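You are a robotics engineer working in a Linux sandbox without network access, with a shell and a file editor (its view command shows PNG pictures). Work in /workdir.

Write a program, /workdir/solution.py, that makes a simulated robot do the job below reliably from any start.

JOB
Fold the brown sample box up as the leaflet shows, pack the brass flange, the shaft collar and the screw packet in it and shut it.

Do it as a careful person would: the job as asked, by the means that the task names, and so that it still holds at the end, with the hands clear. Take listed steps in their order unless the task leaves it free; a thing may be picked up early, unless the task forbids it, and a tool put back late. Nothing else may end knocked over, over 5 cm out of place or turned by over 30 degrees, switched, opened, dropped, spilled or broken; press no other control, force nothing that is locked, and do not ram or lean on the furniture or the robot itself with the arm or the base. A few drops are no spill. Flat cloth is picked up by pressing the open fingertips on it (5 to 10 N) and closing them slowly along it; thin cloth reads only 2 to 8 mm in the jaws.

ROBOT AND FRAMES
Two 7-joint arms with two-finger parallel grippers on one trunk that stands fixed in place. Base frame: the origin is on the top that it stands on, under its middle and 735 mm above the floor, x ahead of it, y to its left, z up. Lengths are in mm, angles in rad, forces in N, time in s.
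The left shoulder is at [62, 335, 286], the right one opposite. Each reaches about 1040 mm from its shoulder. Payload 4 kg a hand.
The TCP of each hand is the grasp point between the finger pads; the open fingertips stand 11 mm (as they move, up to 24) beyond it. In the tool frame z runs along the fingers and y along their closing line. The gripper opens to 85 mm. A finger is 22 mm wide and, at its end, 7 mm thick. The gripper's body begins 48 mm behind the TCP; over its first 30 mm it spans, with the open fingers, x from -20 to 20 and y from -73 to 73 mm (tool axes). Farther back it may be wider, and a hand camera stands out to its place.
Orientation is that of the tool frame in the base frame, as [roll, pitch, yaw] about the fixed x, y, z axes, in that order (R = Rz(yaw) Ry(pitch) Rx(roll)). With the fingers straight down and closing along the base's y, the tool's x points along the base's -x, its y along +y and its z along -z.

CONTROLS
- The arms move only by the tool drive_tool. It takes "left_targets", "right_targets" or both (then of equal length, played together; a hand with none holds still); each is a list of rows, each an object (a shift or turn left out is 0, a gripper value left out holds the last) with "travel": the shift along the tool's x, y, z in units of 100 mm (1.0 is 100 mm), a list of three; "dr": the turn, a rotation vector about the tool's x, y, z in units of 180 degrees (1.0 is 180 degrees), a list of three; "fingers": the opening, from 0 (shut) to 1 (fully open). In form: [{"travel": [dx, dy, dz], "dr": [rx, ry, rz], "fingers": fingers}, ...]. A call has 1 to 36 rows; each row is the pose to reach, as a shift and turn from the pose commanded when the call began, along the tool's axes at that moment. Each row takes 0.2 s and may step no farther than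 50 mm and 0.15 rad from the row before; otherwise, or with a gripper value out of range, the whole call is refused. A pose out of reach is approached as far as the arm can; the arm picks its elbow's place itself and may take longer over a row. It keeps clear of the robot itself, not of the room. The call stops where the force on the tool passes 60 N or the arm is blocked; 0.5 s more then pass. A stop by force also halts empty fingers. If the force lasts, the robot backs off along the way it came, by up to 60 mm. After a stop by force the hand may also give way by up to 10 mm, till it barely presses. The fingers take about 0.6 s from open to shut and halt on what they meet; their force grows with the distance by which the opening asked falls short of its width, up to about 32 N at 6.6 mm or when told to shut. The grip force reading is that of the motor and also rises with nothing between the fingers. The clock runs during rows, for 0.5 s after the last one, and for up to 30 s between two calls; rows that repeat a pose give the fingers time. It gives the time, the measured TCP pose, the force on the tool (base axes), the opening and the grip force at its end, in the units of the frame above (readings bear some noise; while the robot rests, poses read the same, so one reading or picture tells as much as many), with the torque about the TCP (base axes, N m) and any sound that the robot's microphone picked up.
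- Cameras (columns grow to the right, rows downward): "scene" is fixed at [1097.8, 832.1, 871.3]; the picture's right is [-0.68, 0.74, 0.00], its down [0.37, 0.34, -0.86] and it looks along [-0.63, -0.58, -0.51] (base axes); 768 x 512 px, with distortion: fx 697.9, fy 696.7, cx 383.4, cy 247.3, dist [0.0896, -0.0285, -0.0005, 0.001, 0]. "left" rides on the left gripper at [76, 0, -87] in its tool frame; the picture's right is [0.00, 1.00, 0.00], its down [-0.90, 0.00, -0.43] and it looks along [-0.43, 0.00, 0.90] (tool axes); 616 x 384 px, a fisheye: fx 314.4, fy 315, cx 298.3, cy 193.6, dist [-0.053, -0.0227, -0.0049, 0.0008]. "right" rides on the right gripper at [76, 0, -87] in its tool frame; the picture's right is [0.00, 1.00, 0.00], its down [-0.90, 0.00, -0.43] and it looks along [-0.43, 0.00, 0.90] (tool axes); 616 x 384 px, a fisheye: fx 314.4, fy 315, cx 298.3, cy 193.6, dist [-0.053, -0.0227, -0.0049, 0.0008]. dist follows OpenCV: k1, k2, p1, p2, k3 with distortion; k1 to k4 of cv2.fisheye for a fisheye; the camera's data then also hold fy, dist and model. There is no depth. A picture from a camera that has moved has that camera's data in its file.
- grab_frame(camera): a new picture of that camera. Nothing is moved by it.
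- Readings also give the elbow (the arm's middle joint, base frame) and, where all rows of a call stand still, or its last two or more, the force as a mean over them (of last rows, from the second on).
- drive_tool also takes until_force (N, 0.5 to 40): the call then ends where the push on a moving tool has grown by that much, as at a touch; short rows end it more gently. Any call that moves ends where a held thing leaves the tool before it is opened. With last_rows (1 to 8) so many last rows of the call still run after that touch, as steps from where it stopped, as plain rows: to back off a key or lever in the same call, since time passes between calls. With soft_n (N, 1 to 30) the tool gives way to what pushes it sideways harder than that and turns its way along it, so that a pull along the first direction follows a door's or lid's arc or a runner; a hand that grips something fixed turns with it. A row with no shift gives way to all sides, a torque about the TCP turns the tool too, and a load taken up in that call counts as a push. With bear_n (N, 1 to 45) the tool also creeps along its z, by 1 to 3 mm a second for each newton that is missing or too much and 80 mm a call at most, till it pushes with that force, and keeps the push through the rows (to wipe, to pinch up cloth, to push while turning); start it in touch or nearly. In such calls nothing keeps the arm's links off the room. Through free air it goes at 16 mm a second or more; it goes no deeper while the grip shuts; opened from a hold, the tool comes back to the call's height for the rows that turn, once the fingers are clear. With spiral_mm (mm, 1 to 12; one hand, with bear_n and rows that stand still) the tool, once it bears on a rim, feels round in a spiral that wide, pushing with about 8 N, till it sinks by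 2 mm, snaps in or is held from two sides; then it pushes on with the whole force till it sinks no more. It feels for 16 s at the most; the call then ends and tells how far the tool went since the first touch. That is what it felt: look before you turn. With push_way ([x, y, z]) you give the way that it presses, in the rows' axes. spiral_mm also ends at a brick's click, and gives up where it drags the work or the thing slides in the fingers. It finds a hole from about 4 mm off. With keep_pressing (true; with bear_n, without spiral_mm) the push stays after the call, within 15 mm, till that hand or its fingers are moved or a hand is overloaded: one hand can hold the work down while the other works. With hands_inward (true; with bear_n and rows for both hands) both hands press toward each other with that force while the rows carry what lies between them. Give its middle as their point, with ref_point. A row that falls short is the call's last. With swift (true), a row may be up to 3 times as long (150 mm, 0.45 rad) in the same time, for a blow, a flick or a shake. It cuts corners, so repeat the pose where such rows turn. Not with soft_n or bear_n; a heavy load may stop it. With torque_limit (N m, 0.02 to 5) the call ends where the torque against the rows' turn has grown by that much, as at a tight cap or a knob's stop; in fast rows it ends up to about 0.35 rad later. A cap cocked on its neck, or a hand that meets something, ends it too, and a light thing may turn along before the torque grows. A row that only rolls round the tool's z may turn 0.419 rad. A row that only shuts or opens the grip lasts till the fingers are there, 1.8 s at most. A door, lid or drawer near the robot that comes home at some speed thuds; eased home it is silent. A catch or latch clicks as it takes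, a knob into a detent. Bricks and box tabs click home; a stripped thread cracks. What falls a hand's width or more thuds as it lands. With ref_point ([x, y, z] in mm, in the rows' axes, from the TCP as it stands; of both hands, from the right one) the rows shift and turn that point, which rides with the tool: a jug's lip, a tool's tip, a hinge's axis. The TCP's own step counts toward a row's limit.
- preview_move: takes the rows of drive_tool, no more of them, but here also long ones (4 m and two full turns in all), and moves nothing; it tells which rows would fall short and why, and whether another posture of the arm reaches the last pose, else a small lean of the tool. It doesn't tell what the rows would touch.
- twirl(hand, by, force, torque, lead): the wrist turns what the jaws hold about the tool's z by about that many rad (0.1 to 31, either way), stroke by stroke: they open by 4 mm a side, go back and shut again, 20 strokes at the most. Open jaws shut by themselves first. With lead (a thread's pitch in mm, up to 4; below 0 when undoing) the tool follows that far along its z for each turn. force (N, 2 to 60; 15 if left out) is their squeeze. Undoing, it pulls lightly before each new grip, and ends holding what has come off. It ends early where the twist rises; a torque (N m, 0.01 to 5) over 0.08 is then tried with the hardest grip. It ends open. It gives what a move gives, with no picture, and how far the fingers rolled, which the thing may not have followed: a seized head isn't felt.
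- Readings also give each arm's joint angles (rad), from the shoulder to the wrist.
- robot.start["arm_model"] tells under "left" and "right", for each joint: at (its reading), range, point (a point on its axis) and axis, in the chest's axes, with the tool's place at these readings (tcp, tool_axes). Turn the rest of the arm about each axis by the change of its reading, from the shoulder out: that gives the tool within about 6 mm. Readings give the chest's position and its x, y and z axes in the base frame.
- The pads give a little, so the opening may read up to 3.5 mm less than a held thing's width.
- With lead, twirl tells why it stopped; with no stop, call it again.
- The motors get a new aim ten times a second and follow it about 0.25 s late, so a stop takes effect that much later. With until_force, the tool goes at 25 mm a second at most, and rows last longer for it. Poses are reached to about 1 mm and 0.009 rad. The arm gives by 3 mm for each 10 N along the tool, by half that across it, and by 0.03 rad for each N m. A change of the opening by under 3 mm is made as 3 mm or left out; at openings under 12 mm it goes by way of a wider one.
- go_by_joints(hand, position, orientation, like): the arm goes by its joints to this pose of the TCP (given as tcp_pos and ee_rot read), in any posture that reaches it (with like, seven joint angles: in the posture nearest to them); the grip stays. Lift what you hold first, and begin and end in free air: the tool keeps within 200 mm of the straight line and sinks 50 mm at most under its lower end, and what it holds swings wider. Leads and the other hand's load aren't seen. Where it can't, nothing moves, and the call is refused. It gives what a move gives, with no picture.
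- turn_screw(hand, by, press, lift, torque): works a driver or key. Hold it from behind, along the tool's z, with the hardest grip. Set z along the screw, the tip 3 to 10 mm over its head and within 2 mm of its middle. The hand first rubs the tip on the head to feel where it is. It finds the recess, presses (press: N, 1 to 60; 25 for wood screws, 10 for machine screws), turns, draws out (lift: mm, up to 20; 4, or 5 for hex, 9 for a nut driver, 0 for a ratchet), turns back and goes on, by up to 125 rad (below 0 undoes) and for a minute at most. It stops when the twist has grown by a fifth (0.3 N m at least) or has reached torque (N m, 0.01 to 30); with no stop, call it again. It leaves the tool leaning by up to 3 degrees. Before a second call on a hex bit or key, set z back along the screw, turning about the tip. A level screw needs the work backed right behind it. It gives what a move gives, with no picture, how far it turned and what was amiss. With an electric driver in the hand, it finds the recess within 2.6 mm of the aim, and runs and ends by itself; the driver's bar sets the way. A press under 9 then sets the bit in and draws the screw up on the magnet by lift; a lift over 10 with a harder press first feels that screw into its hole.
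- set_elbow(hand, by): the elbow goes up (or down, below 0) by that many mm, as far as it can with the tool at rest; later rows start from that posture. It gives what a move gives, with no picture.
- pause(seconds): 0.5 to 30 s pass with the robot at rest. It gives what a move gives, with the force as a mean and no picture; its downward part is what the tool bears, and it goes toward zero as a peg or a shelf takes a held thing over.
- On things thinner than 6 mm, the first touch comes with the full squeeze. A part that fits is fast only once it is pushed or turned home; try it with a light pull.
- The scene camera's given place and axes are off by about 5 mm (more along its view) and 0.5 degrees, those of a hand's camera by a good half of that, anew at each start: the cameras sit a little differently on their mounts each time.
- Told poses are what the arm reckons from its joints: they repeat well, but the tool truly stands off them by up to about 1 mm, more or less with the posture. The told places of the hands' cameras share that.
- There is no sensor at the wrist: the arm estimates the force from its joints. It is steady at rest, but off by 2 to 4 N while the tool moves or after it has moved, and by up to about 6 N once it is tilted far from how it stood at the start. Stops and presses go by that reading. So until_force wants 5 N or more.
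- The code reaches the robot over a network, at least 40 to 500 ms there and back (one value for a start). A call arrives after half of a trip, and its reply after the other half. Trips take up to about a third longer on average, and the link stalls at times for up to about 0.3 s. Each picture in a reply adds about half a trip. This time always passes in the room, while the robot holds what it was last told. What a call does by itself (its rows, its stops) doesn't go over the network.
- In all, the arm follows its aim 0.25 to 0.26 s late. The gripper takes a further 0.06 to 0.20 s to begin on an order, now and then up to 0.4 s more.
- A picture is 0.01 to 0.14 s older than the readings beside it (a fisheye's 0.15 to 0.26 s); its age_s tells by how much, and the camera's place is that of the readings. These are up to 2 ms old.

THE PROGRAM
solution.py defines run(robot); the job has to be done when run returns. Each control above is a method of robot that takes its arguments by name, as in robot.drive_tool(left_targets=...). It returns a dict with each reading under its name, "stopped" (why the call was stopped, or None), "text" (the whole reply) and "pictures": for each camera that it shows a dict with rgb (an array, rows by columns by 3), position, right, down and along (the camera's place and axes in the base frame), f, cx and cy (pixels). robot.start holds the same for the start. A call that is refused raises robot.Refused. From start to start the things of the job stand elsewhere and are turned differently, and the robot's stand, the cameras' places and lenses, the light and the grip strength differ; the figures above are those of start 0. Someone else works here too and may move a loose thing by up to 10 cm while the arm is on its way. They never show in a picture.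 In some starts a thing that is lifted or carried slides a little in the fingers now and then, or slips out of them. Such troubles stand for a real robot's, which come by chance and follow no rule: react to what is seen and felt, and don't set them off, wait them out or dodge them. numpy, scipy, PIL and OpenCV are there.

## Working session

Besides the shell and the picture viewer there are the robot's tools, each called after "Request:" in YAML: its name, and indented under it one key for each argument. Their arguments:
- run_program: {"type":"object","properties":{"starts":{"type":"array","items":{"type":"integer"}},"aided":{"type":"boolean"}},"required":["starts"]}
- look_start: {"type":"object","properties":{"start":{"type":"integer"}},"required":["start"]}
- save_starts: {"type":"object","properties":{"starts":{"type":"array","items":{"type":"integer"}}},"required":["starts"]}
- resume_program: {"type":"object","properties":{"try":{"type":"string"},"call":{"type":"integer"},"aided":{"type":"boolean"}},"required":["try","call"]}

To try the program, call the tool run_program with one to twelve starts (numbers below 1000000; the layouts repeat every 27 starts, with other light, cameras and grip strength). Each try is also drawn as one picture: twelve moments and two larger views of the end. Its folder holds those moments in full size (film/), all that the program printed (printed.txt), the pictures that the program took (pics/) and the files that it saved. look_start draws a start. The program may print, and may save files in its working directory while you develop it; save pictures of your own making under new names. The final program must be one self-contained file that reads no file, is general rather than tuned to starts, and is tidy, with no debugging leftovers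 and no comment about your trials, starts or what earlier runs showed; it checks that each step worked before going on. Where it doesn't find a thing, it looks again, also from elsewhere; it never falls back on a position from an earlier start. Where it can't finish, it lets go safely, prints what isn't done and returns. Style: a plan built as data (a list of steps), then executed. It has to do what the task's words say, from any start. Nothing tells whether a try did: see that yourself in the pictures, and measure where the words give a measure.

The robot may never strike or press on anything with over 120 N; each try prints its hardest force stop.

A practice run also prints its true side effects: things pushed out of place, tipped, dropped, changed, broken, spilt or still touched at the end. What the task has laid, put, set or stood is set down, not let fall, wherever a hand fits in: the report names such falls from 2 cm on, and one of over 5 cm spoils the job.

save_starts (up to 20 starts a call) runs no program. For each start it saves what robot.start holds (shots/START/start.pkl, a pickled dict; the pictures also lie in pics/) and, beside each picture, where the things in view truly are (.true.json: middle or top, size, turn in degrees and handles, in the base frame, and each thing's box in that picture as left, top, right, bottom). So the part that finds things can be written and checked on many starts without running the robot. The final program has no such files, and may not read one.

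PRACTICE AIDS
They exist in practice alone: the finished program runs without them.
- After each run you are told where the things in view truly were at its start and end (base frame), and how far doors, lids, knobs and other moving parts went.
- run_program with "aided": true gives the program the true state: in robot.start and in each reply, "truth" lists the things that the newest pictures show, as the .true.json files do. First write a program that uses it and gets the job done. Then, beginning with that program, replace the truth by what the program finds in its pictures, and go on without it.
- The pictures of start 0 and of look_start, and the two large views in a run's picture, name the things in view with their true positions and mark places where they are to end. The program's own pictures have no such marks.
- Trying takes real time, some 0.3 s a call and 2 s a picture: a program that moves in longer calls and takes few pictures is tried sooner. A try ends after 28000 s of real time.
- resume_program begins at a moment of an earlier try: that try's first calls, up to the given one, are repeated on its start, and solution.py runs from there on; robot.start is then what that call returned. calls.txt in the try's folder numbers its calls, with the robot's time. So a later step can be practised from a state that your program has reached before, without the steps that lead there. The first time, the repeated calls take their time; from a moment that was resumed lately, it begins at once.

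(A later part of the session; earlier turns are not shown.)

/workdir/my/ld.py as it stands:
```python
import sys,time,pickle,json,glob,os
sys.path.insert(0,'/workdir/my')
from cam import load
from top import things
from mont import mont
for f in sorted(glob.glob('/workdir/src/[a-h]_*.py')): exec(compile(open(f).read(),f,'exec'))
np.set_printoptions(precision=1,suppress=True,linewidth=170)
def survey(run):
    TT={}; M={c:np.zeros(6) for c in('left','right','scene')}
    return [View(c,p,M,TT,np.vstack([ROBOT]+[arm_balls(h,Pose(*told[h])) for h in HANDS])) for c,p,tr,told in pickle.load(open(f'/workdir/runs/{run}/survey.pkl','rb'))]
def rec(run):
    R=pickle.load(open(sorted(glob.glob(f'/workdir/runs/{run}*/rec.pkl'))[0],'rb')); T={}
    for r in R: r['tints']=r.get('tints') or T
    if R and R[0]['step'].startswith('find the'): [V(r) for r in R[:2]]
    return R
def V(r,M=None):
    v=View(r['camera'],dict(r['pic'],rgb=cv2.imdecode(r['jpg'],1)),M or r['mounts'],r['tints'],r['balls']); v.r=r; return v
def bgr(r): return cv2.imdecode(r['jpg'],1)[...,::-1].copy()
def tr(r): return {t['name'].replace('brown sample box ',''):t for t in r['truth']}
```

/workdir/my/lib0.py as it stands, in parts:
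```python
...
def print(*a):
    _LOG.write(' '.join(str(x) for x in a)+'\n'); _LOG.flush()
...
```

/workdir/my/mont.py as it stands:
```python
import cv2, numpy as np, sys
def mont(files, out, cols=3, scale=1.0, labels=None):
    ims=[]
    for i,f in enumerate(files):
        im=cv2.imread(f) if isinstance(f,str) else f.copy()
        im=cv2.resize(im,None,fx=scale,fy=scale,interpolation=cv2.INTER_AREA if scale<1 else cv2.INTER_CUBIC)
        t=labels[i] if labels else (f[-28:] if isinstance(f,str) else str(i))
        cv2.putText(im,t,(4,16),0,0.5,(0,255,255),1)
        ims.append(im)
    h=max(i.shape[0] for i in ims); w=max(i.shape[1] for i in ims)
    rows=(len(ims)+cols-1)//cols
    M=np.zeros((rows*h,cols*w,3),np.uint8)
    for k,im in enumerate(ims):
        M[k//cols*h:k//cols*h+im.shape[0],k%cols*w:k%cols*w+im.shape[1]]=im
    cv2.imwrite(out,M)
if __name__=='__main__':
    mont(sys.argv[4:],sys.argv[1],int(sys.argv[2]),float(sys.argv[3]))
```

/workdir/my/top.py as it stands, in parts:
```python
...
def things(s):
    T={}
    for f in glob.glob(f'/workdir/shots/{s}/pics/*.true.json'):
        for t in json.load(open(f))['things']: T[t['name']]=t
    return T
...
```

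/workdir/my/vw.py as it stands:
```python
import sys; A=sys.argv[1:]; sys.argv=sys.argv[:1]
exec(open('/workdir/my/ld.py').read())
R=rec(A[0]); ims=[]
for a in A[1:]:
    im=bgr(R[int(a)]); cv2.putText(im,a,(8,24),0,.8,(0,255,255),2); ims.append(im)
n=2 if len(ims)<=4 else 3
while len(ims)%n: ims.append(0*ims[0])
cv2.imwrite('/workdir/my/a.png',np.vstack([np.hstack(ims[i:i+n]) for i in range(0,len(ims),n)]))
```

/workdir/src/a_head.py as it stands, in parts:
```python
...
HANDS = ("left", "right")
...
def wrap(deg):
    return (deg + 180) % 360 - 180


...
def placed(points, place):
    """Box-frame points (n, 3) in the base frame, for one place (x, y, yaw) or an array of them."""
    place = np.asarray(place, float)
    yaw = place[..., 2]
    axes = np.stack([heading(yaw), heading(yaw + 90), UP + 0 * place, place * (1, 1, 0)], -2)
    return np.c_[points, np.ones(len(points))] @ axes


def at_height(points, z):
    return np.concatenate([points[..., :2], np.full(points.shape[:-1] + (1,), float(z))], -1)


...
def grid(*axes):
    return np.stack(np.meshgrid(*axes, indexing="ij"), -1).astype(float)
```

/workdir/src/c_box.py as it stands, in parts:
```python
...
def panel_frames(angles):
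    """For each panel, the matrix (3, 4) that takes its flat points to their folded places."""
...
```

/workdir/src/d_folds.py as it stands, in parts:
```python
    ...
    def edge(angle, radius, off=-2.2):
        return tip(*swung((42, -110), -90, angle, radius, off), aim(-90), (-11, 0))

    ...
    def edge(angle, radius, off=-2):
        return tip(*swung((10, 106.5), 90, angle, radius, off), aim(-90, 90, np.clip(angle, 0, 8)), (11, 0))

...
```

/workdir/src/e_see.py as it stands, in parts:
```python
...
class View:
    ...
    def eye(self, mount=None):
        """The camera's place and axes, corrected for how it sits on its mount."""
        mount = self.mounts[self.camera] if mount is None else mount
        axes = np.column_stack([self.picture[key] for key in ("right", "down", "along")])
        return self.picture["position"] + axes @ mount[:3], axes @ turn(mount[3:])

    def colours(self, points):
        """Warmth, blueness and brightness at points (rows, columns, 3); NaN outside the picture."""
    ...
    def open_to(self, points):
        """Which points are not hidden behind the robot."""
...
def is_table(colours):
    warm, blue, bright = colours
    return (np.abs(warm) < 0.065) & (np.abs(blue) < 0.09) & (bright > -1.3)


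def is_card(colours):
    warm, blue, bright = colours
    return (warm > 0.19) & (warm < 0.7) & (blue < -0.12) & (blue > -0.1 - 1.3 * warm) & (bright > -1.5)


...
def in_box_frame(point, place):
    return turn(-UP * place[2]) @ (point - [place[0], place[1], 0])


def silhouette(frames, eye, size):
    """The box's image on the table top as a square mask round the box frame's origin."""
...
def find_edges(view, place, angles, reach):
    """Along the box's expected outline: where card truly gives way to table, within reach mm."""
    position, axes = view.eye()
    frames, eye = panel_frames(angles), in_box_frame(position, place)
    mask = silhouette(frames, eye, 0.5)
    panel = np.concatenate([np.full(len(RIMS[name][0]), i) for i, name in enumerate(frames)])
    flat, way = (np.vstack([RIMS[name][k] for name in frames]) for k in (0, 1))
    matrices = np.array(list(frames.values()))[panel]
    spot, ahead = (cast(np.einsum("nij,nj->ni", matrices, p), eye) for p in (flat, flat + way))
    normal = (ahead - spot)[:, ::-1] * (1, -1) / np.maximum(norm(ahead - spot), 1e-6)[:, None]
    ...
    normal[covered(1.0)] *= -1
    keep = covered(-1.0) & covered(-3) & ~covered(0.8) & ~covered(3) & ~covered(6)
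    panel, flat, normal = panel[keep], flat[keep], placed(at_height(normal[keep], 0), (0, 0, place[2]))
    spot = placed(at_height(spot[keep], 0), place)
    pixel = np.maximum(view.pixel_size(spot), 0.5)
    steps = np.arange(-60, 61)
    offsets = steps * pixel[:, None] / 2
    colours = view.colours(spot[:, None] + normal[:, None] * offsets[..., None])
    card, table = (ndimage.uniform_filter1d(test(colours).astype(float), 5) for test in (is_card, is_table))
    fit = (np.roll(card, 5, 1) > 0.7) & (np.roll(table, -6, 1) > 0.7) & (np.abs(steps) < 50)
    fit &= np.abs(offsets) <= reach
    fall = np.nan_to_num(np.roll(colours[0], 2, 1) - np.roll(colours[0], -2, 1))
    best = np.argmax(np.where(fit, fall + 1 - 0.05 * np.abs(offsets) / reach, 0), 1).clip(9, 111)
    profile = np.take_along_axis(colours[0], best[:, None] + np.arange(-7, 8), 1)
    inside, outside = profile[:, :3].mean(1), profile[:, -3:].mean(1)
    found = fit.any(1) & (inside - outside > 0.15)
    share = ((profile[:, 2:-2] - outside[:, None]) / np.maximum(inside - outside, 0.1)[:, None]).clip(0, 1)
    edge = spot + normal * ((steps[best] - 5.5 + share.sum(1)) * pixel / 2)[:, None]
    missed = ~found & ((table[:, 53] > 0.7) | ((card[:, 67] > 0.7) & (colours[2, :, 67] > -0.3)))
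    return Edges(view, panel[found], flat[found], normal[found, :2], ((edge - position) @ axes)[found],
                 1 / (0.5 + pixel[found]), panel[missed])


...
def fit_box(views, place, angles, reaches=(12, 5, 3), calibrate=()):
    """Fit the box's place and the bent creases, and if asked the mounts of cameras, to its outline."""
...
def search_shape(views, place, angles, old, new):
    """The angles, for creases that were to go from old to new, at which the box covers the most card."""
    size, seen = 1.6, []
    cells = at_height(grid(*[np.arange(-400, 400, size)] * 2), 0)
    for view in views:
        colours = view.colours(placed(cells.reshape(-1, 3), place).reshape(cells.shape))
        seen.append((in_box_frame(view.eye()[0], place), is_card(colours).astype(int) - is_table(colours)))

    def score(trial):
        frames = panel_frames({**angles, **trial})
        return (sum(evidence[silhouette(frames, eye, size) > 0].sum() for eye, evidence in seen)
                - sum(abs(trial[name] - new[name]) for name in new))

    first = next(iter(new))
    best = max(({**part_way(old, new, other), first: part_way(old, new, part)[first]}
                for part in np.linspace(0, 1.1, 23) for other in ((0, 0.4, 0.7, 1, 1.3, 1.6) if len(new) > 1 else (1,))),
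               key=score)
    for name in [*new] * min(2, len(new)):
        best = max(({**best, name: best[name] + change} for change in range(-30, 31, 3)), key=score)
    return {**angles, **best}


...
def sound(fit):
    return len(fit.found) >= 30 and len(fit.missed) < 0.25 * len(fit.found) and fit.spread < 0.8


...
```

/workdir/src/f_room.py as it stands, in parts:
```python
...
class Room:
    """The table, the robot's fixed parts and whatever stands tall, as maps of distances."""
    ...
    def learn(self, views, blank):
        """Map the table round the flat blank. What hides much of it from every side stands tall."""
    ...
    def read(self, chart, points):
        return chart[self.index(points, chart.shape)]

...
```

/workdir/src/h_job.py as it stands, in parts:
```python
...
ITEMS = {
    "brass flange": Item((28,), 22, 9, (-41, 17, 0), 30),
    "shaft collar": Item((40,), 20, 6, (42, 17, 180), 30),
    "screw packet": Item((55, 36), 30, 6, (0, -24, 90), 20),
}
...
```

```bash
cd /workdir; python my/vw.py 071_start39 74 75 76 77 80 90; sed -n 288,305p runs/071_start39/calls.txt; grep -n "" runs/071_start39/log.txt | sed -n '/find 290/,/loc 315/p' | cut -c1-160; python - <<'EOF'
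import sys; sys.argv=sys.argv[:1]
exec(open('/workdir/my/ld.py').read())
R=rec('071_start39')
for i in range(72,82): print(i,R[i]['camera'],R[i]['call'],np.array(R[i]['pic']['position']),np.array(R[i]['pic']['along']), {n[6:]:t['centre'] for n,t in tr(R[i]).items() if n in ITEMS})
EOF
```

```text
288 642.3 s grab_frame
289 644.5 s drive_tool
290 644.7 s grab_frame
291 653.9 s drive_tool
292 657.9 s drive_tool
293 658.1 s grab_frame
294 659.2 s drive_tool
295 659.4 s grab_frame
296 660.4 s drive_tool
297 660.5 s grab_frame
298 662.1 s drive_tool
299 663.1 s set_elbow
300 663.3 s grab_frame
301 666.2 s drive_tool
302 666.4 s grab_frame
303 669.9 s drive_tool
304 670.1 s grab_frame
305 676.7 s drive_tool
135:  find 290 v73 collar [219.6 179.7   0. ] err [-1.4 -0.3] 
136:  mine sync 292 right [ 1.6 -4.9  9.6] 2.4
137:  mine sync 294 right [ 0.2 -3.9  5.8] 1.9
138:  mine sync 296 right [ -2.4   8.2 -16.5] 2.6
139:  mine sync 298 right [0.8 0.2 0.2] 1.7
140:  mine sync 303 right [-3.1  3.9  4.2] 1.9
141:  mine sync 305 left [ 1.5 -0.5 -0.3] 0.4
142:  mine sync 314 right [-0.3  0.5  1.3] 0.3
143:  loc 315 v83 [132.  -37.3 183.3] err [1.  0.7 0.3] moved 1.9  198/0/0.45
72 right 288 [ 284.1 -132.5  251.7] [-0.2  0.4 -0.9] {'flange': [231.0, -40.0, 9.0], 'collar': [221.0, 180.0, 9.0], 'packet': [23.0, -464.0, 9.0]}
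73 left 290 [376.  178.7 252.5] [-0.4  0.  -0.9] {'flange': [231.0, -40.0, 9.0], 'collar': [221.0, 180.0, 9.0], 'packet': [23.0, -464.0, 9.0]}
74 right 293 [ 135.9 -659.4  257.5] [-0.2  0.4 -0.9] {'flange': [231.0, -40.0, 9.0], 'collar': [221.0, 180.0, 9.0], 'packet': [-23.0, -416.0, 9.0]}
75 right 295 [ 134.3 -657.9  254.5] [-0.2  0.4 -0.9] {'flange': [231.0, -40.0, 9.0], 'collar': [221.0, 180.0, 9.0], 'packet': [-23.0, -415.0, 9.0]}
76 right 297 [ 127.4 -638.5  239.5] [-0.2  0.3 -0.9] {'flange': [231.0, -40.0, 9.0], 'collar': [221.0, 180.0, 9.0], 'packet': [-25.0, -411.0, 9.0]}
77 right 300 [  61.9 -675.1  253.5] [-0.1  0.4 -0.9] {'flange': [231.0, -40.0, 9.0], 'collar': [221.0, 180.0, 9.0], 'packet': [-30.0, -403.0, 9.0]}
78 left 302 [373.8 603.4 406.2] [-0.1 -0.4 -0.9] {'flange': [231.0, -40.0, 9.0], 'collar': [221.0, 180.0, 9.0], 'packet': [-30.0, -403.0, 9.0]}
79 right 304 [ 369.3 -596.4  412.7] [-0.1  0.4 -0.9] {'flange': [231.0, -40.0, 9.0], 'collar': [221.0, 180.0, 9.0], 'packet': [-31.0, -401.0, 9.0]}
80 left 306 [345.4  80.2 405.2] [ 0.1  0.4 -0.9] {'flange': [231.0, -40.0, 9.0], 'collar': [221.0, 180.0, 9.0], 'packet': [-31.0, -401.0, 9.0]}
81 right 308 [344.5 -79.6 406.6] [ 0.1 -0.4 -0.9] {'flange': [231.0, -40.0, 9.0], 'collar': [221.0, 180.0, 9.0], 'packet': [-31.0, -401.0, 9.0]}
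```

View /workdir/my/a.png

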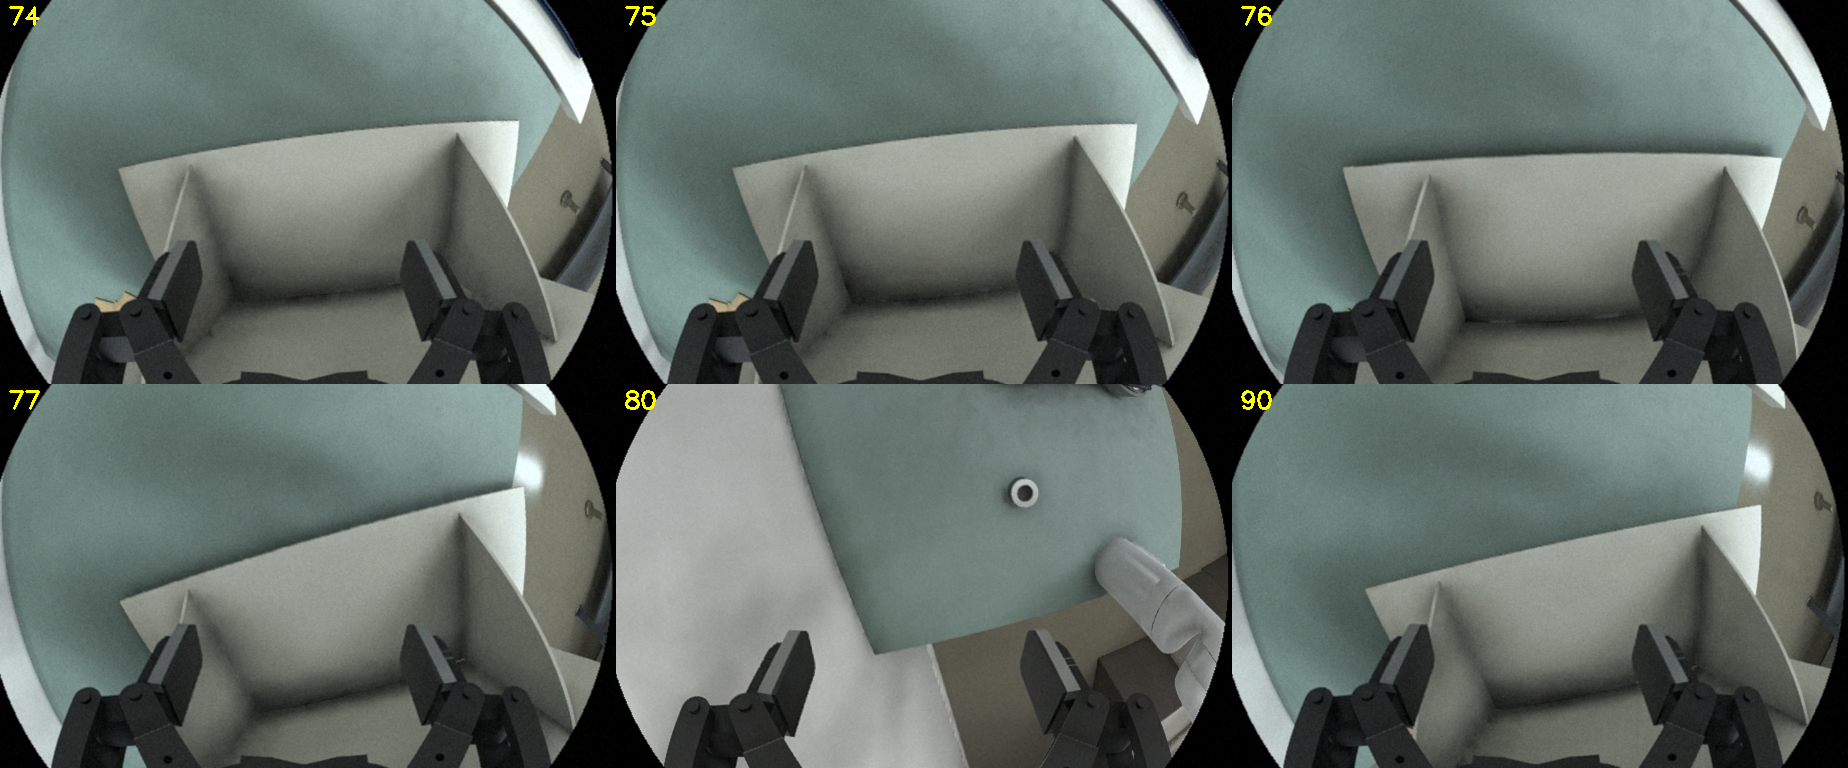

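```bash
cd /workdir; cat > my/t21.py <<'EOF'
import sys; A=sys.argv[1:]; sys.argv=sys.argv[:1]
exec(open('/workdir/my/ld.py').read())
ims=[]
for run in A:
    R=rec(run); vs=[V(r) for r in R if r['step'].startswith('find the')][:4]; room=Room(); T={}
    for r in R[:8]: T.update(tr(r))
    b=T['brown sample box']; room.learn(vs,np.r_[b['centre'][:2],b['yaw']])
    im=np.zeros(room.table.shape+(3,),'u1'); im[room.table>0]=(90,130,90); im[room.tall<=0]=(0,0,200); im[room.field[...,0]<0]=(200,200,200)
    im=cv2.resize(im,None,fx=2,fy=2,interpolation=cv2.INTER_NEAREST)
    def px(p): return int((p[1]+700)/2.5),int((p[0]+200)/2.5)
    for n,t in T.items():
        if n in ITEMS: cv2.circle(im,px(t['centre']),6,(0,255,255),1)
        if 'leaf' in n:
            print(run,n,t['centre'],t['size'],t['yaw']); q=placed([(x*t['size'][0]/2,y*t['size'][1]/2,0) for x,y in((1,1),(1,-1),(-1,-1),(-1,1))],(*t['centre'][:2],t['yaw']))
            cv2.polylines(im,[np.array([px(p) for p in q])],True,(255,255,0))
    cv2.putText(im,run,(5,18),0,.6,(255,255,255)); ims.append(im)
while len(ims)%3: ims.append(0*ims[0])
cv2.imwrite('/workdir/my/a.png',np.vstack([np.hstack(ims[i:i+3]) for i in range(0,len(ims),3)]))
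EOF
python my/t21.py 071_start39 071_start45 071_start49 071_start29 071_start40 071_start43 071_start46 071_start27 064_start2; python - <<'EOF'
import sys; sys.argv=sys.argv[:1]
exec(open('/workdir/my/ld.py').read())
for s in range(27):
    T=things(s); print(s,T['brown sample box']['yaw'],[(n,t['centre'],t['yaw']) for n,t in T.items() if 'box' not in n and n not in ITEMS])
EOF
```

```text
071_start39 leaflet [322.0, -548.0, 133.0] [420.0, 193.0, 265.0] -77.0
071_start45 leaflet [361.0, -432.0, 133.0] [420.0, 193.0, 265.0] -82.0
071_start49 leaflet [338.0, -448.0, 133.0] [420.0, 193.0, 265.0] -89.0
071_start29 leaflet [364.0, -336.0, 133.0] [420.0, 193.0, 265.0] -98.0
064_start2 leaflet [364.0, -336.0, 133.0] [420.0, 193.0, 265.0] -98.0
0 122.0 []
1 82.0 []
2 -108.0 [('leaflet', [364.0, -336.0, 133.0], -98.0)]
3 111.0 []
4 110.0 []
5 105.0 []
6 82.0 []
7 65.0 []
8 116.0 []
9 99.0 []
10 117.0 []
11 55.0 []
12 -88.0 [('leaflet', [319.0, -558.0, 133.0], -78.0)]
13 75.0 []
14 83.0 []
15 -64.0 []
16 91.0 []
17 108.0 []
18 -94.0 [('leaflet', [361.0, -432.0, 133.0], -82.0)]
19 95.0 []
20 85.0 []
21 109.0 []
22 -97.0 [('leaflet', [338.0, -448.0, 133.0], -89.0)]
23 77.0 []
24 78.0 []
25 87.0 []
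26 -108.0 [('leaflet', [403.0, -424.0, 133.0], -94.0)]
```

View /workdir/my/a.png

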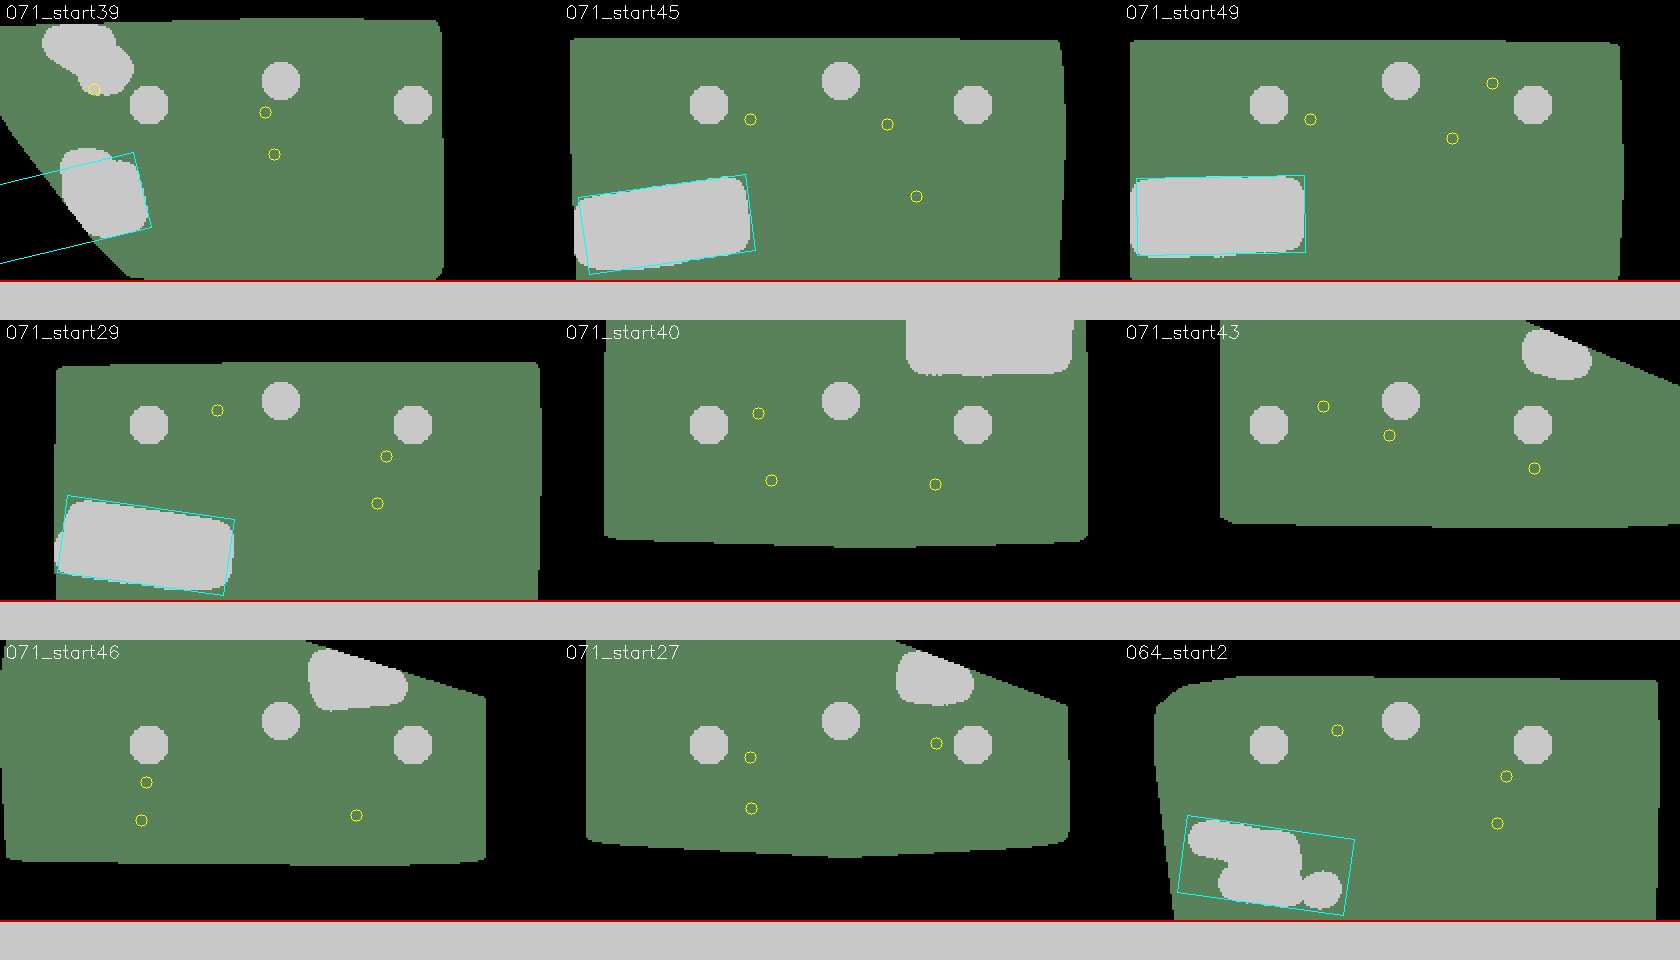

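```bash
cd /workdir; python - <<'EOF'
import cv2,glob,numpy as np
ims=[]
for s in (0,12,16,19,13,15,26,5,9):
    f=glob.glob(f'shots/{s}/pics/*scene.png')[0]; im=cv2.resize(cv2.imread(f),None,fx=.75,fy=.75,interpolation=cv2.INTER_AREA); cv2.putText(im,str(s),(5,20),0,.7,(0,255,255),2); ims.append(im)
cv2.imwrite('my/a.png',np.vstack([np.hstack(ims[i:i+3]) for i in range(0,9,3)]))
EOF
```

```text
(no output)
```

View /workdir/my/a.png

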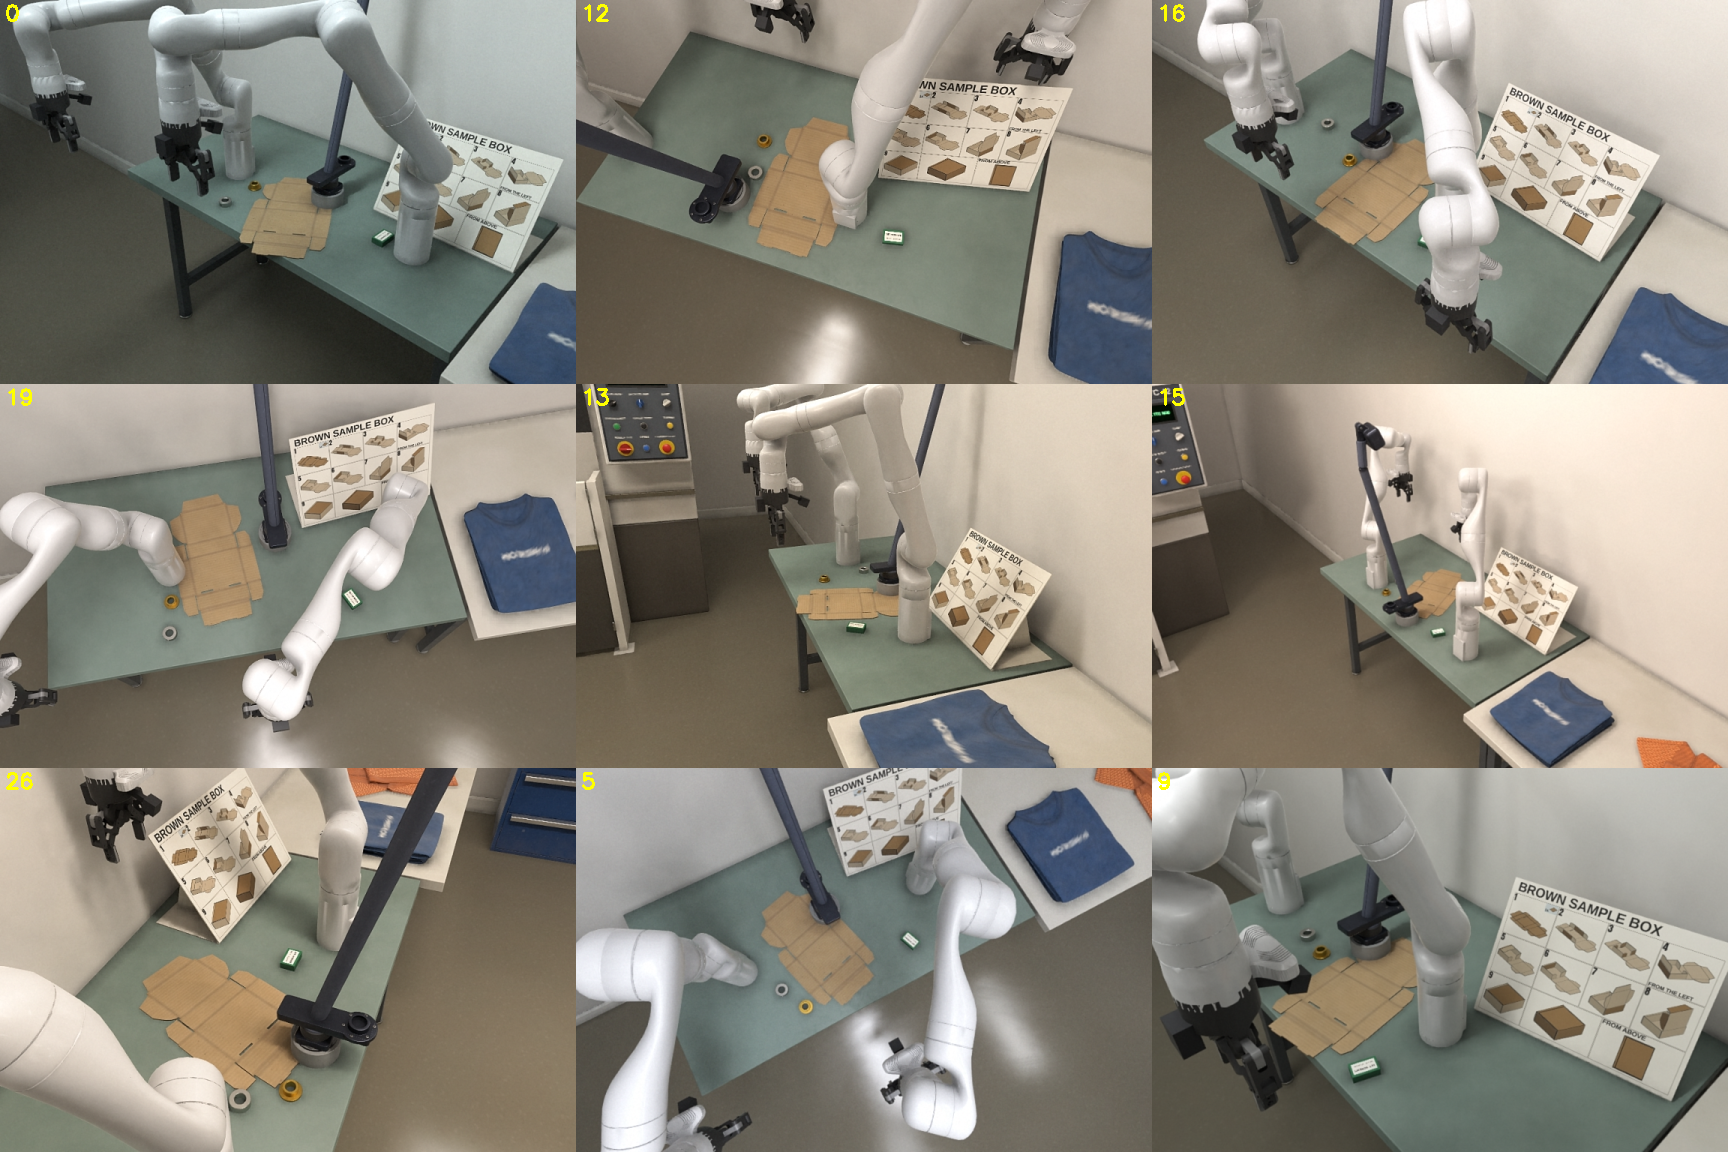

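```bash
cd /workdir; for s in 40 29 43; do echo == $s; sed -n '/^fold the inner wall/,$p' runs/071_start$s/log.txt | sed "s/[{}',]//g; s/: /=/g; s/  */ /g" | grep -v "mine sync" | cut -c1-190 | head -32; done
```

```text
== 40
fold the inner wall [call 235 t=530 real=686]
 way 235 1 right margin 29
 loc 240 v69 [263.6 40.9 19.8] err [ 0.6 -2.1 -0.2] moved 0.9 247/2/0.28
 loc 264 v72 [265.8 39.5 19.5] err [ 0.8 -1.5 -0.5] moved 2.7 127/45/0.33 195/0/0.30
 true rfe=87 rs=89 iw=41 wt=51 fw=52 rbe=87 lfe=88 ls=91 lbe=87 
 mine rs=90 rfe=89 rbe=88 ls=92 lfe=91 lbe=88 fw=53 wt=49 iw=42 fmax 46
 TROUBLE 264 the front wall stands at 53 degrees only
 loc 273 v74 [265.9 40.1 19.6] err [ 0.9 -0.9 -0.4] moved 0.7 328/0/0.25
 find 275 v75 flange [ 206. -172. 0.] err [ 4. -1.] 
 find 277 v76 collar [ 32. -204. 0.] err [-1. -1.] 
 find 279 v77 packet [298.9 439.4 30.3] err [-1.1 0.4] 0.2564353942871094
fold the inner wall [call 279 t=595 real=756]
 way 279 1 right margin 24
 loc 286 v79 [265.4 39.1 19.6] err [ 0.4 -1.9 -0.4] moved 1.1 222/4/0.28
 STOP 301 drive_tool stopped in row 1 (right hand)=the held thing left the tool; the commanded pose is now the
 STOP 303 drive_tool stopped in row 1 (right hand)=the held thing left the tool; the commanded pose is now the
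 STOP 306 drive_tool stopped in row 1 (right hand)=the held thing left the tool; the commanded pose is now the
 STOP 309 drive_tool stopped in row 1 (right hand)=the held thing left the tool; the commanded pose is now the
 STOP 311 drive_tool stopped in row 1 (right hand)=the held thing left the tool; the commanded pose is now the
 loc 315 v82 [268.3 36.9 18.9] err [ 0.3 -2.1 -0.1] moved 4.1 131/55/0.30 178/0/0.29
 true rfe=88 rs=91 iw=40 wt=57 fw=52 rbe=87 lfe=88 ls=91 lbe=87 
 mine rs=90 rfe=89 rbe=87 ls=91 lfe=91 lbe=88 fw=51 wt=58 iw=39 fmax 45
 TROUBLE 315 the front wall stands at 52 degrees only
 loc 324 v84 [268.1 37.8 19. ] err [ 0.1 -1.2 0. ] moved 1.0 325/0/0.25
 find 326 v85 flange [ 206. -170. 0.] err [4. 1.] 
 find 328 v86 collar [ 32. -204. 0.] err [-1. -1.] 
 find 330 v87 packet [299. 439.7 30.3] err [-1. 0.7] 0.2564411163330078
fold the inner wall [call 330 t=700 real=897]
 way 330 1 right margin 24
 loc 337 v89 [268.1 36.1 18.8] err [ 0.1 -2.9 -0.2] moved 1.8 206/1/0.27
 STOP 347 drive_tool stopped in row 3 (right hand)=the force on the tool passed its limit at 64 N (the reading
 TROUBLE 347 the right hand was stopped=stopped in row 3 (right hand)=the force on the tool passed it
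== 29
fold the inner wall [call 222 t=582 real=729]
 way 222 3 left margin 12
 loc 226 v56 [ 278.4 162.3 -180.4] err [-0.6 0.3 -0.4] moved 0.7 233/3/0.26
 HEARD 241 heard=click click
 STOP 247 drive_tool stopped in row 6 (right hand)=the force on the tool passed its limit at 60 N (the reading
 TROUBLE 247 the left hand was stopped=stopped in row 6 (right hand)=the force on the tool passed its
== 43
fold the inner wall [call 197 t=453 real=553]
 way 197 3 left margin 25
 loc 202 v53 [239.5 -40.6 169.5] err [0.5 1.4 0.5] moved 1.6 137/7/0.48
 HEARD 217 heard=click click
 loc 226 v56 [238.6 -39.6 168.5] err [ 0.6 -0.6 -0.5] moved 2.8 150/2/0.31 142/4/0.31
 true iw=85 wt=93 fw=89 rfe=89 lfe=89 rs=91 ls=91 rbe=87 lbe=86 
 mine rs=91 rfe=91 rbe=88 ls=92 lfe=86 lbe=89 fw=88 wt=89 iw=88 fmax 46
pack the brass flange [call 226 t=496 real=629]
 transfer 226 flange right lean 20 w 28 [ 222. -380.5 345. ] -> [275.4 -64.4 168.5]
 find 228 v57 flange [ 222. -380.5 0. ] err [ 2. -1.5] 
 TROUBLE 231 the brass flange is not rightly in the fingers
 loc 240 v59 [238.4 -39.5 168.6] err [ 0.4 -0.5 -0.4] moved 0.3 256/1/0.40
 find 242 v60 flange [ 224. -380.5 0. ] err [ 4. -1.5] 
 find 245 v61 collar [ 18. -192. 0.] err [ 1. -1.] 
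 find 246 v62 packet [170.7 331.1 102.5] err [-0.3 -4.9] -0.4711923599243164
pack the brass flange [call 246 t=531 real=670]
 transfer 246 flange right lean 20 w 28 [ 224. -380.5 345. ] -> [275.2 -64.3 168.6]
 find 248 v63 flange [ 222. -380.5 0. ] err [ 2. -1.5] 
 TROUBLE 255 the box has been moved
 HEARD 257 heard=thud thud
 loc 266 v66 [238.5 -39.4 168.6] err [ 0.5 -0.4 -0.4] moved 0.2 235/0/0.40
 loc 291 v76 [238.5 -39.3 168.6] err [ 0.5 -0.3 -0.4] moved 0.1 255/0/0.41
```

```bash
cd /workdir; cat > my/t22.py <<'EOF'
import sys; A=sys.argv[1:]; sys.argv=sys.argv[:1]
exec(open('/workdir/my/ld.py').read())
cells=at_height(grid(*[np.arange(-400,400,4.)]*2),0)
for run in A:
    R=rec(run); C={c:[[],[]] for c in HANDS}; T={}
    for r in R[8::2]:
        T=tr(r); b=T.get('brown sample box')
        if not b: continue
        v=V(r); place=np.r_[b['centre'][:2],b['yaw']]; ang={**r['angles'],**{n:t['now'] for n,t in T.items() if 'now' in t}}
        P=placed(cells.reshape(-1,3),place).reshape(cells.shape); col=v.colours(P); m=silhouette(panel_frames(ang),in_box_frame(v.eye()[0],place),4)
        ok=np.isfinite(col[0])&v.open_to(P)&(col[2]>-1.3)
        C[r['camera']][0].append(col[:,ok&(cv2.erode(m,np.ones((5,5)))>0)].T)
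        C[r['camera']][1].append(col[:,ok&(cv2.dilate(m,np.ones((5,5)))==0)&(cv2.dilate(m,np.ones((25,25)))>0)&~is_table(col)].T)
    for c in HANDS:
        a,f=(np.vstack(x) for x in C[c]); q=lambda x:np.percentile(x,(2,10,50,90,98)).round(2).tolist()
        print(run[-7:],c[0],'card b',q(a[:,0]-a[:,1]),'w',q(a[:,0])[1:4],'| other b',q(f[:,0]-f[:,1]),'w',q(f[:,0])[1:4],'br',q(f[:,2])[1:4],len(f))
EOF
python my/t22.py 071_start{27,29,39,40,43,45,46,49} 064_start{13,23,24,7} 2>&1 | tail -30
```

```text
start27 l card b [0.42, 0.44, 0.47, 0.51, 0.54] w [0.26, 0.27, 0.29] | other b [0.09, 0.18, 0.24, 0.26, 0.26] w [0.15, 0.16, 0.18] br [-0.26, -0.12, 0.03] 3212
start27 r card b [0.42, 0.44, 0.46, 0.5, 0.64] w [0.26, 0.27, 0.28] | other b [0.08, 0.14, 0.24, 0.4, 0.52] w [0.13, 0.16, 0.23] br [-0.29, -0.06, 0.15] 32690
start29 l card b [0.44, 0.46, 0.49, 0.56, 0.75] w [0.24, 0.26, 0.3] | other b [0.07, 0.11, 0.17, 0.26, 1.41] w [0.1, 0.13, 0.17] br [-1.02, -0.6, 0.1] 3522
start29 r card b [0.45, 0.48, 0.51, 0.56, 0.69] w [0.26, 0.28, 0.3] | other b [0.08, 0.1, 0.16, 1.13, 2.04] w [0.09, 0.14, 0.32] br [-1.09, -0.49, -0.0] 597
start39 l card b [0.41, 0.44, 0.47, 0.54, 0.65] w [0.24, 0.26, 0.29] | other b [0.04, 0.08, 0.16, 0.25, 1.31] w [0.09, 0.12, 0.16] br [-0.7, -0.15, 0.17] 3292
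start39 r card b [0.25, 0.28, 0.31, 0.4, 0.51] w [0.19, 0.2, 0.24] | other b [-0.2, -0.19, -0.17, -0.15, 0.01] w [-0.08, -0.06, -0.04] br [-0.42, -0.12, 0.11] 40825
start40 l card b [0.1, 0.45, 0.5, 0.61, 0.73] w [0.25, 0.29, 0.33] | other b [0.04, 0.12, 0.24, 0.38, 0.78] w [0.13, 0.16, 0.21] br [-0.52, -0.16, 0.17] 26685
start40 r card b [0.1, 0.44, 0.48, 0.58, 0.69] w [0.25, 0.27, 0.31] | other b [0.04, 0.11, 0.23, 0.26, 0.32] w [0.13, 0.16, 0.17] br [-0.49, -0.11, 0.15] 26800
start43 l card b [0.42, 0.44, 0.47, 0.54, 0.68] w [0.25, 0.27, 0.3] | other b [0.07, 0.2, 0.25, 0.26, 0.27] w [0.14, 0.16, 0.18] br [-0.45, -0.23, 0.07] 13314
start43 r card b [0.43, 0.45, 0.48, 0.59, 0.79] w [0.26, 0.27, 0.32] | other b [0.03, 0.12, 0.24, 0.26, 0.28] w [0.13, 0.16, 0.17] br [-0.72, -0.3, 0.02] 22868
start45 l card b [0.41, 0.45, 0.48, 0.56, 0.7] w [0.25, 0.26, 0.29] | other b [-0.08, 0.07, 0.53, 1.35, 1.8] w [0.07, 0.15, 0.36] br [-1.07, -0.45, 0.26] 505
start45 r card b [0.44, 0.47, 0.5, 0.56, 0.69] w [0.25, 0.28, 0.3] | other b [0.04, 0.06, 0.59, 1.15, 1.56] w [0.07, 0.19, 0.34] br [-1.03, -0.44, -0.06] 292
start46 l card b [0.36, 0.45, 0.49, 0.57, 0.74] w [0.26, 0.27, 0.32] | other b [0.07, 0.14, 0.24, 0.26, 0.27] w [0.13, 0.16, 0.17] br [-0.47, -0.16, 0.12] 18960
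start46 r card b [0.01, 0.44, 0.5, 0.6, 0.75] w [0.25, 0.28, 0.32] | other b [0.04, 0.13, 0.23, 0.26, 0.54] w [0.13, 0.16, 0.17] br [-0.34, -0.04, 0.15] 45572
start49 l card b [0.23, 0.43, 0.48, 0.6, 0.7] w [0.24, 0.26, 0.31] | other b [0.03, 0.05, 0.09, 0.16, 0.47] w [0.07, 0.09, 0.12] br [-1.27, -0.84, 0.09] 271
start49 r card b [0.12, 0.45, 0.5, 0.6, 0.71] w [0.24, 0.27, 0.32] | other b [0.01, 0.02, 0.06, 0.15, 0.5] w [0.07, 0.08, 0.13] br [-1.21, 0.09, 0.42] 850
start13 l card b [0.41, 0.44, 0.48, 0.57, 0.69] w [0.25, 0.26, 0.31] | other b [0.06, 0.16, 0.25, 0.28, 0.64] w [0.13, 0.16, 0.18] br [-0.46, -0.17, 0.01] 10429
start13 r card b [0.4, 0.44, 0.47, 0.57, 0.7] w [0.25, 0.26, 0.31] | other b [0.02, 0.12, 0.25, 0.28, 0.76] w [0.11, 0.16, 0.18] br [-0.83, -0.29, -0.01] 11143
start23 l card b [0.09, 0.41, 0.46, 0.6, 0.71] w [0.23, 0.26, 0.32] | other b [0.06, 0.18, 0.23, 0.25, 0.3] w [0.14, 0.15, 0.17] br [-0.6, -0.21, -0.03] 11280
start23 r card b [0.23, 0.41, 0.49, 0.59, 0.73] w [0.23, 0.27, 0.32] | other b [-0.14, 0.08, 0.22, 0.25, 0.26] w [0.1, 0.15, 0.16] br [-0.56, -0.14, 0.12] 25150
start24 l card b [0.11, 0.46, 0.49, 0.6, 0.76] w [0.26, 0.28, 0.33] | other b [0.05, 0.11, 0.24, 0.26, 0.29] w [0.12, 0.17, 0.18] br [-0.63, -0.22, -0.02] 6708
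start24 r card b [0.15, 0.45, 0.5, 0.61, 0.75] w [0.26, 0.29, 0.33] | other b [0.03, 0.12, 0.24, 0.26, 0.28] w [0.12, 0.16, 0.18] br [-0.41, -0.07, 0.12] 15355
_start7 l card b [0.04, 0.41, 0.48, 0.61, 0.71] w [0.23, 0.26, 0.32] | other b [0.03, 0.17, 0.24, 0.27, 0.56] w [0.14, 0.15, 0.17] br [-0.56, -0.24, 0.08] 24135
_start7 r card b [0.13, 0.37, 0.46, 0.58, 0.76] w [0.18, 0.26, 0.31] | other b [-0.03, 0.11, 0.24, 0.26, 0.28] w [0.12, 0.15, 0.17] br [-0.75, -0.27, 0.03] 19333
```

```bash
cd /workdir; cp -r src /tmp/src_before_076; python - <<'EOF'
import re
def sub(f,a,b):
    s=open(f).read(); assert s.count(a)==1,(f,a,s.count(a)); open(f,'w').write(s.replace(a,b))
f='src/e_see.py'
sub(f,'''def is_card(colours):
    warm, blue, bright = colours
    return (warm > 0.19) & (warm < 0.7) & (blue < -0.12) & (blue > -0.1 - 1.3 * warm) & (bright > -1.5)
''','''def is_ground(colours):
    """Table, or the floor beyond its edge."""
    warm, blue, bright = colours
    return is_table(colours) | ((np.abs(warm - 0.15) < 0.06) & (np.abs(warm - blue - 0.23) < 0.075) & (bright > -1))


def is_card(colours):
    warm, blue, bright = colours
    return (np.abs(warm - 0.44) < 0.26) & (warm - blue > 0.35) & (blue > -0.1 - 1.3 * warm) & (bright > -1.5)
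''')
sub(f,'''"""Along the box's expected outline: where card truly gives way to table, within reach mm."""''','''"""Along the box's expected outline: where card truly gives way to ground, within reach mm."""''')
sub(f,'''    card, table = (ndimage.uniform_filter1d(test(colours).astype(float), 5) for test in (is_card, is_table))
    fit = (np.roll(card, 5, 1) > 0.7) & (np.roll(table, -6, 1) > 0.7) & (np.abs(steps) < 50)
    fit &= np.abs(offsets) <= reach
    fall = np.nan_to_num(np.roll(colours[0], 2, 1) - np.roll(colours[0], -2, 1))
    best = np.argmax(np.where(fit, fall + 1 - 0.05 * np.abs(offsets) / reach, 0), 1).clip(9, 111)
    profile = np.take_along_axis(colours[0], best[:, None] + np.arange(-7, 8), 1)
''','''    card, ground = (ndimage.uniform_filter1d(test(colours) * 1.0, 5) > 0.7 for test in (is_card, is_ground))
    fit = np.roll(card, 5, 1) & np.roll(ground, -6, 1) & (np.abs(steps) < 50) & (np.abs(offsets) <= reach)
    brown = colours[0] - colours[1]
    fall = np.nan_to_num(np.roll(brown, 2, 1) - np.roll(brown, -2, 1))
    best = np.argmax(np.where(fit, fall + 1 - 0.08 * np.abs(offsets) / reach, 0), 1).clip(9, 111)
    profile = np.take_along_axis(brown, best[:, None] + np.arange(-7, 8), 1)
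''')
sub(f,'''    missed = ~found & ((table[:, 53] > 0.7) | ((card[:, 67] > 0.7) & (colours[2, :, 67] > -0.3)))
''','''    each, beyond = np.arange(len(spot)), np.minimum(2 * reach / pixel + 2, 55).astype(int)
    missed = ~found & (ground[each, 60 - beyond] | (card & (colours[2] > -0.3))[each, 60 + beyond])
''')
sub(f,'is_card(colours).astype(int) - is_table(colours)))','is_card(colours).astype(int) - is_ground(colours)))')
EOF
cat > my/t23.py <<'EOF'
# single-view fits against the truth
import sys; A=sys.argv[1:]; sys.argv=sys.argv[:1]
src=A.pop(0)
exec(open('/workdir/my/ld.py').read().replace('/workdir/src',src))
tot=[]
for run in A:
    R=rec(run); E=[]; bad=[]
    for i,r in list(enumerate(R))[10::2]:
        T=tr(r); b=T.get('brown sample box')
        if not b or r['place'] is None: continue
        place=np.r_[b['centre'][:2],b['yaw']]; ang={**r['angles'],**{n:t['now'] for n,t in T.items() if 'now' in t and n in r['angles']}}
        if any(abs(t['now'])>3 and n not in ang for n,t in T.items() if 'now' in t): continue
        v=V(r); p0=place+(2,-2,.5); e=find_edges(v,p0,ang,4); f=fit_box([v],p0,ang); d=np.r_[f.place[:2]-place[:2],wrap(f.place[2]-place[2])]
        if len(e.missed)>10+.3*len(e.panel): bad.append(f'{i}:{len(e.panel)}/{len(e.missed)}')
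        if sound(f): E.append([*d,len(f.found),len(f.missed)])
    E=np.array(E); print(run,len(E),'mean',E.mean(0).round(2).tolist(),'sd',E[:,:3].std(0).round(2).tolist(),'max',abs(E[:,:3]).max(0),'false moved',bad,flush=True)
EOF
(python my/t23.py /tmp/src_before_076 071_start{27,40,43,46,49} > /tmp/o1 &  python my/t23.py /workdir/src 071_start{27,40,43,46,49} > /tmp/o2; wait); cat /tmp/o1 /tmp/o2
```

```text
071_start27 7 mean [0.13, 0.49, -0.21, 98.43, 0.29] sd [0.95, 1.66, 0.27] max [1.4 2.6 0.6] false moved ['12:66/59']
071_start40 56 mean [0.08, -1.01, -0.28, 122.43, 1.71] sd [0.91, 0.96, 0.27] max [2.5 3.3 0.9] false moved []
071_start43 30 mean [0.8, 0.03, -0.06, 103.93, 0.23] sd [0.91, 0.65, 0.27] max [2.9 1.2 0.5] false moved []
071_start46 50 mean [-0.37, -1.52, -0.09, 123.96, 1.16] sd [1.18, 1.1, 0.31] max [3.6 3.8 1. ] false moved ['118:97/42']
071_start49 37 mean [0.38, -0.03, -0.16, 137.19, 0.24] sd [0.8, 0.98, 0.26] max [2.4 2.5 0.8] false moved ['64:21/31', '74:59/46']
071_start27 7 mean [0.27, 0.45, -0.26, 128.43, 3.0] sd [0.89, 1.71, 0.28] max [1.6 2.6 0.6] false moved []
071_start40 60 mean [0.23, -1.05, -0.25, 136.4, 3.87] sd [1.02, 1.3, 0.26] max [2.5 4.6 0.9] false moved []
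071_start43 35 mean [0.86, 0.41, 0.0, 143.63, 1.94] sd [0.75, 1.02, 0.23] max [2.3 3.1 0.5] false moved []
071_start46 57 mean [-0.36, -1.59, -0.07, 135.4, 2.84] sd [1.24, 1.36, 0.31] max [2.3 5.1 0.8] false moved []
071_start49 36 mean [0.5, -0.05, -0.15, 138.86, 4.03] sd [0.73, 1.04, 0.26] max [2.2 2.7 0.9] false moved ['64:23/30', '74:67/43']
```

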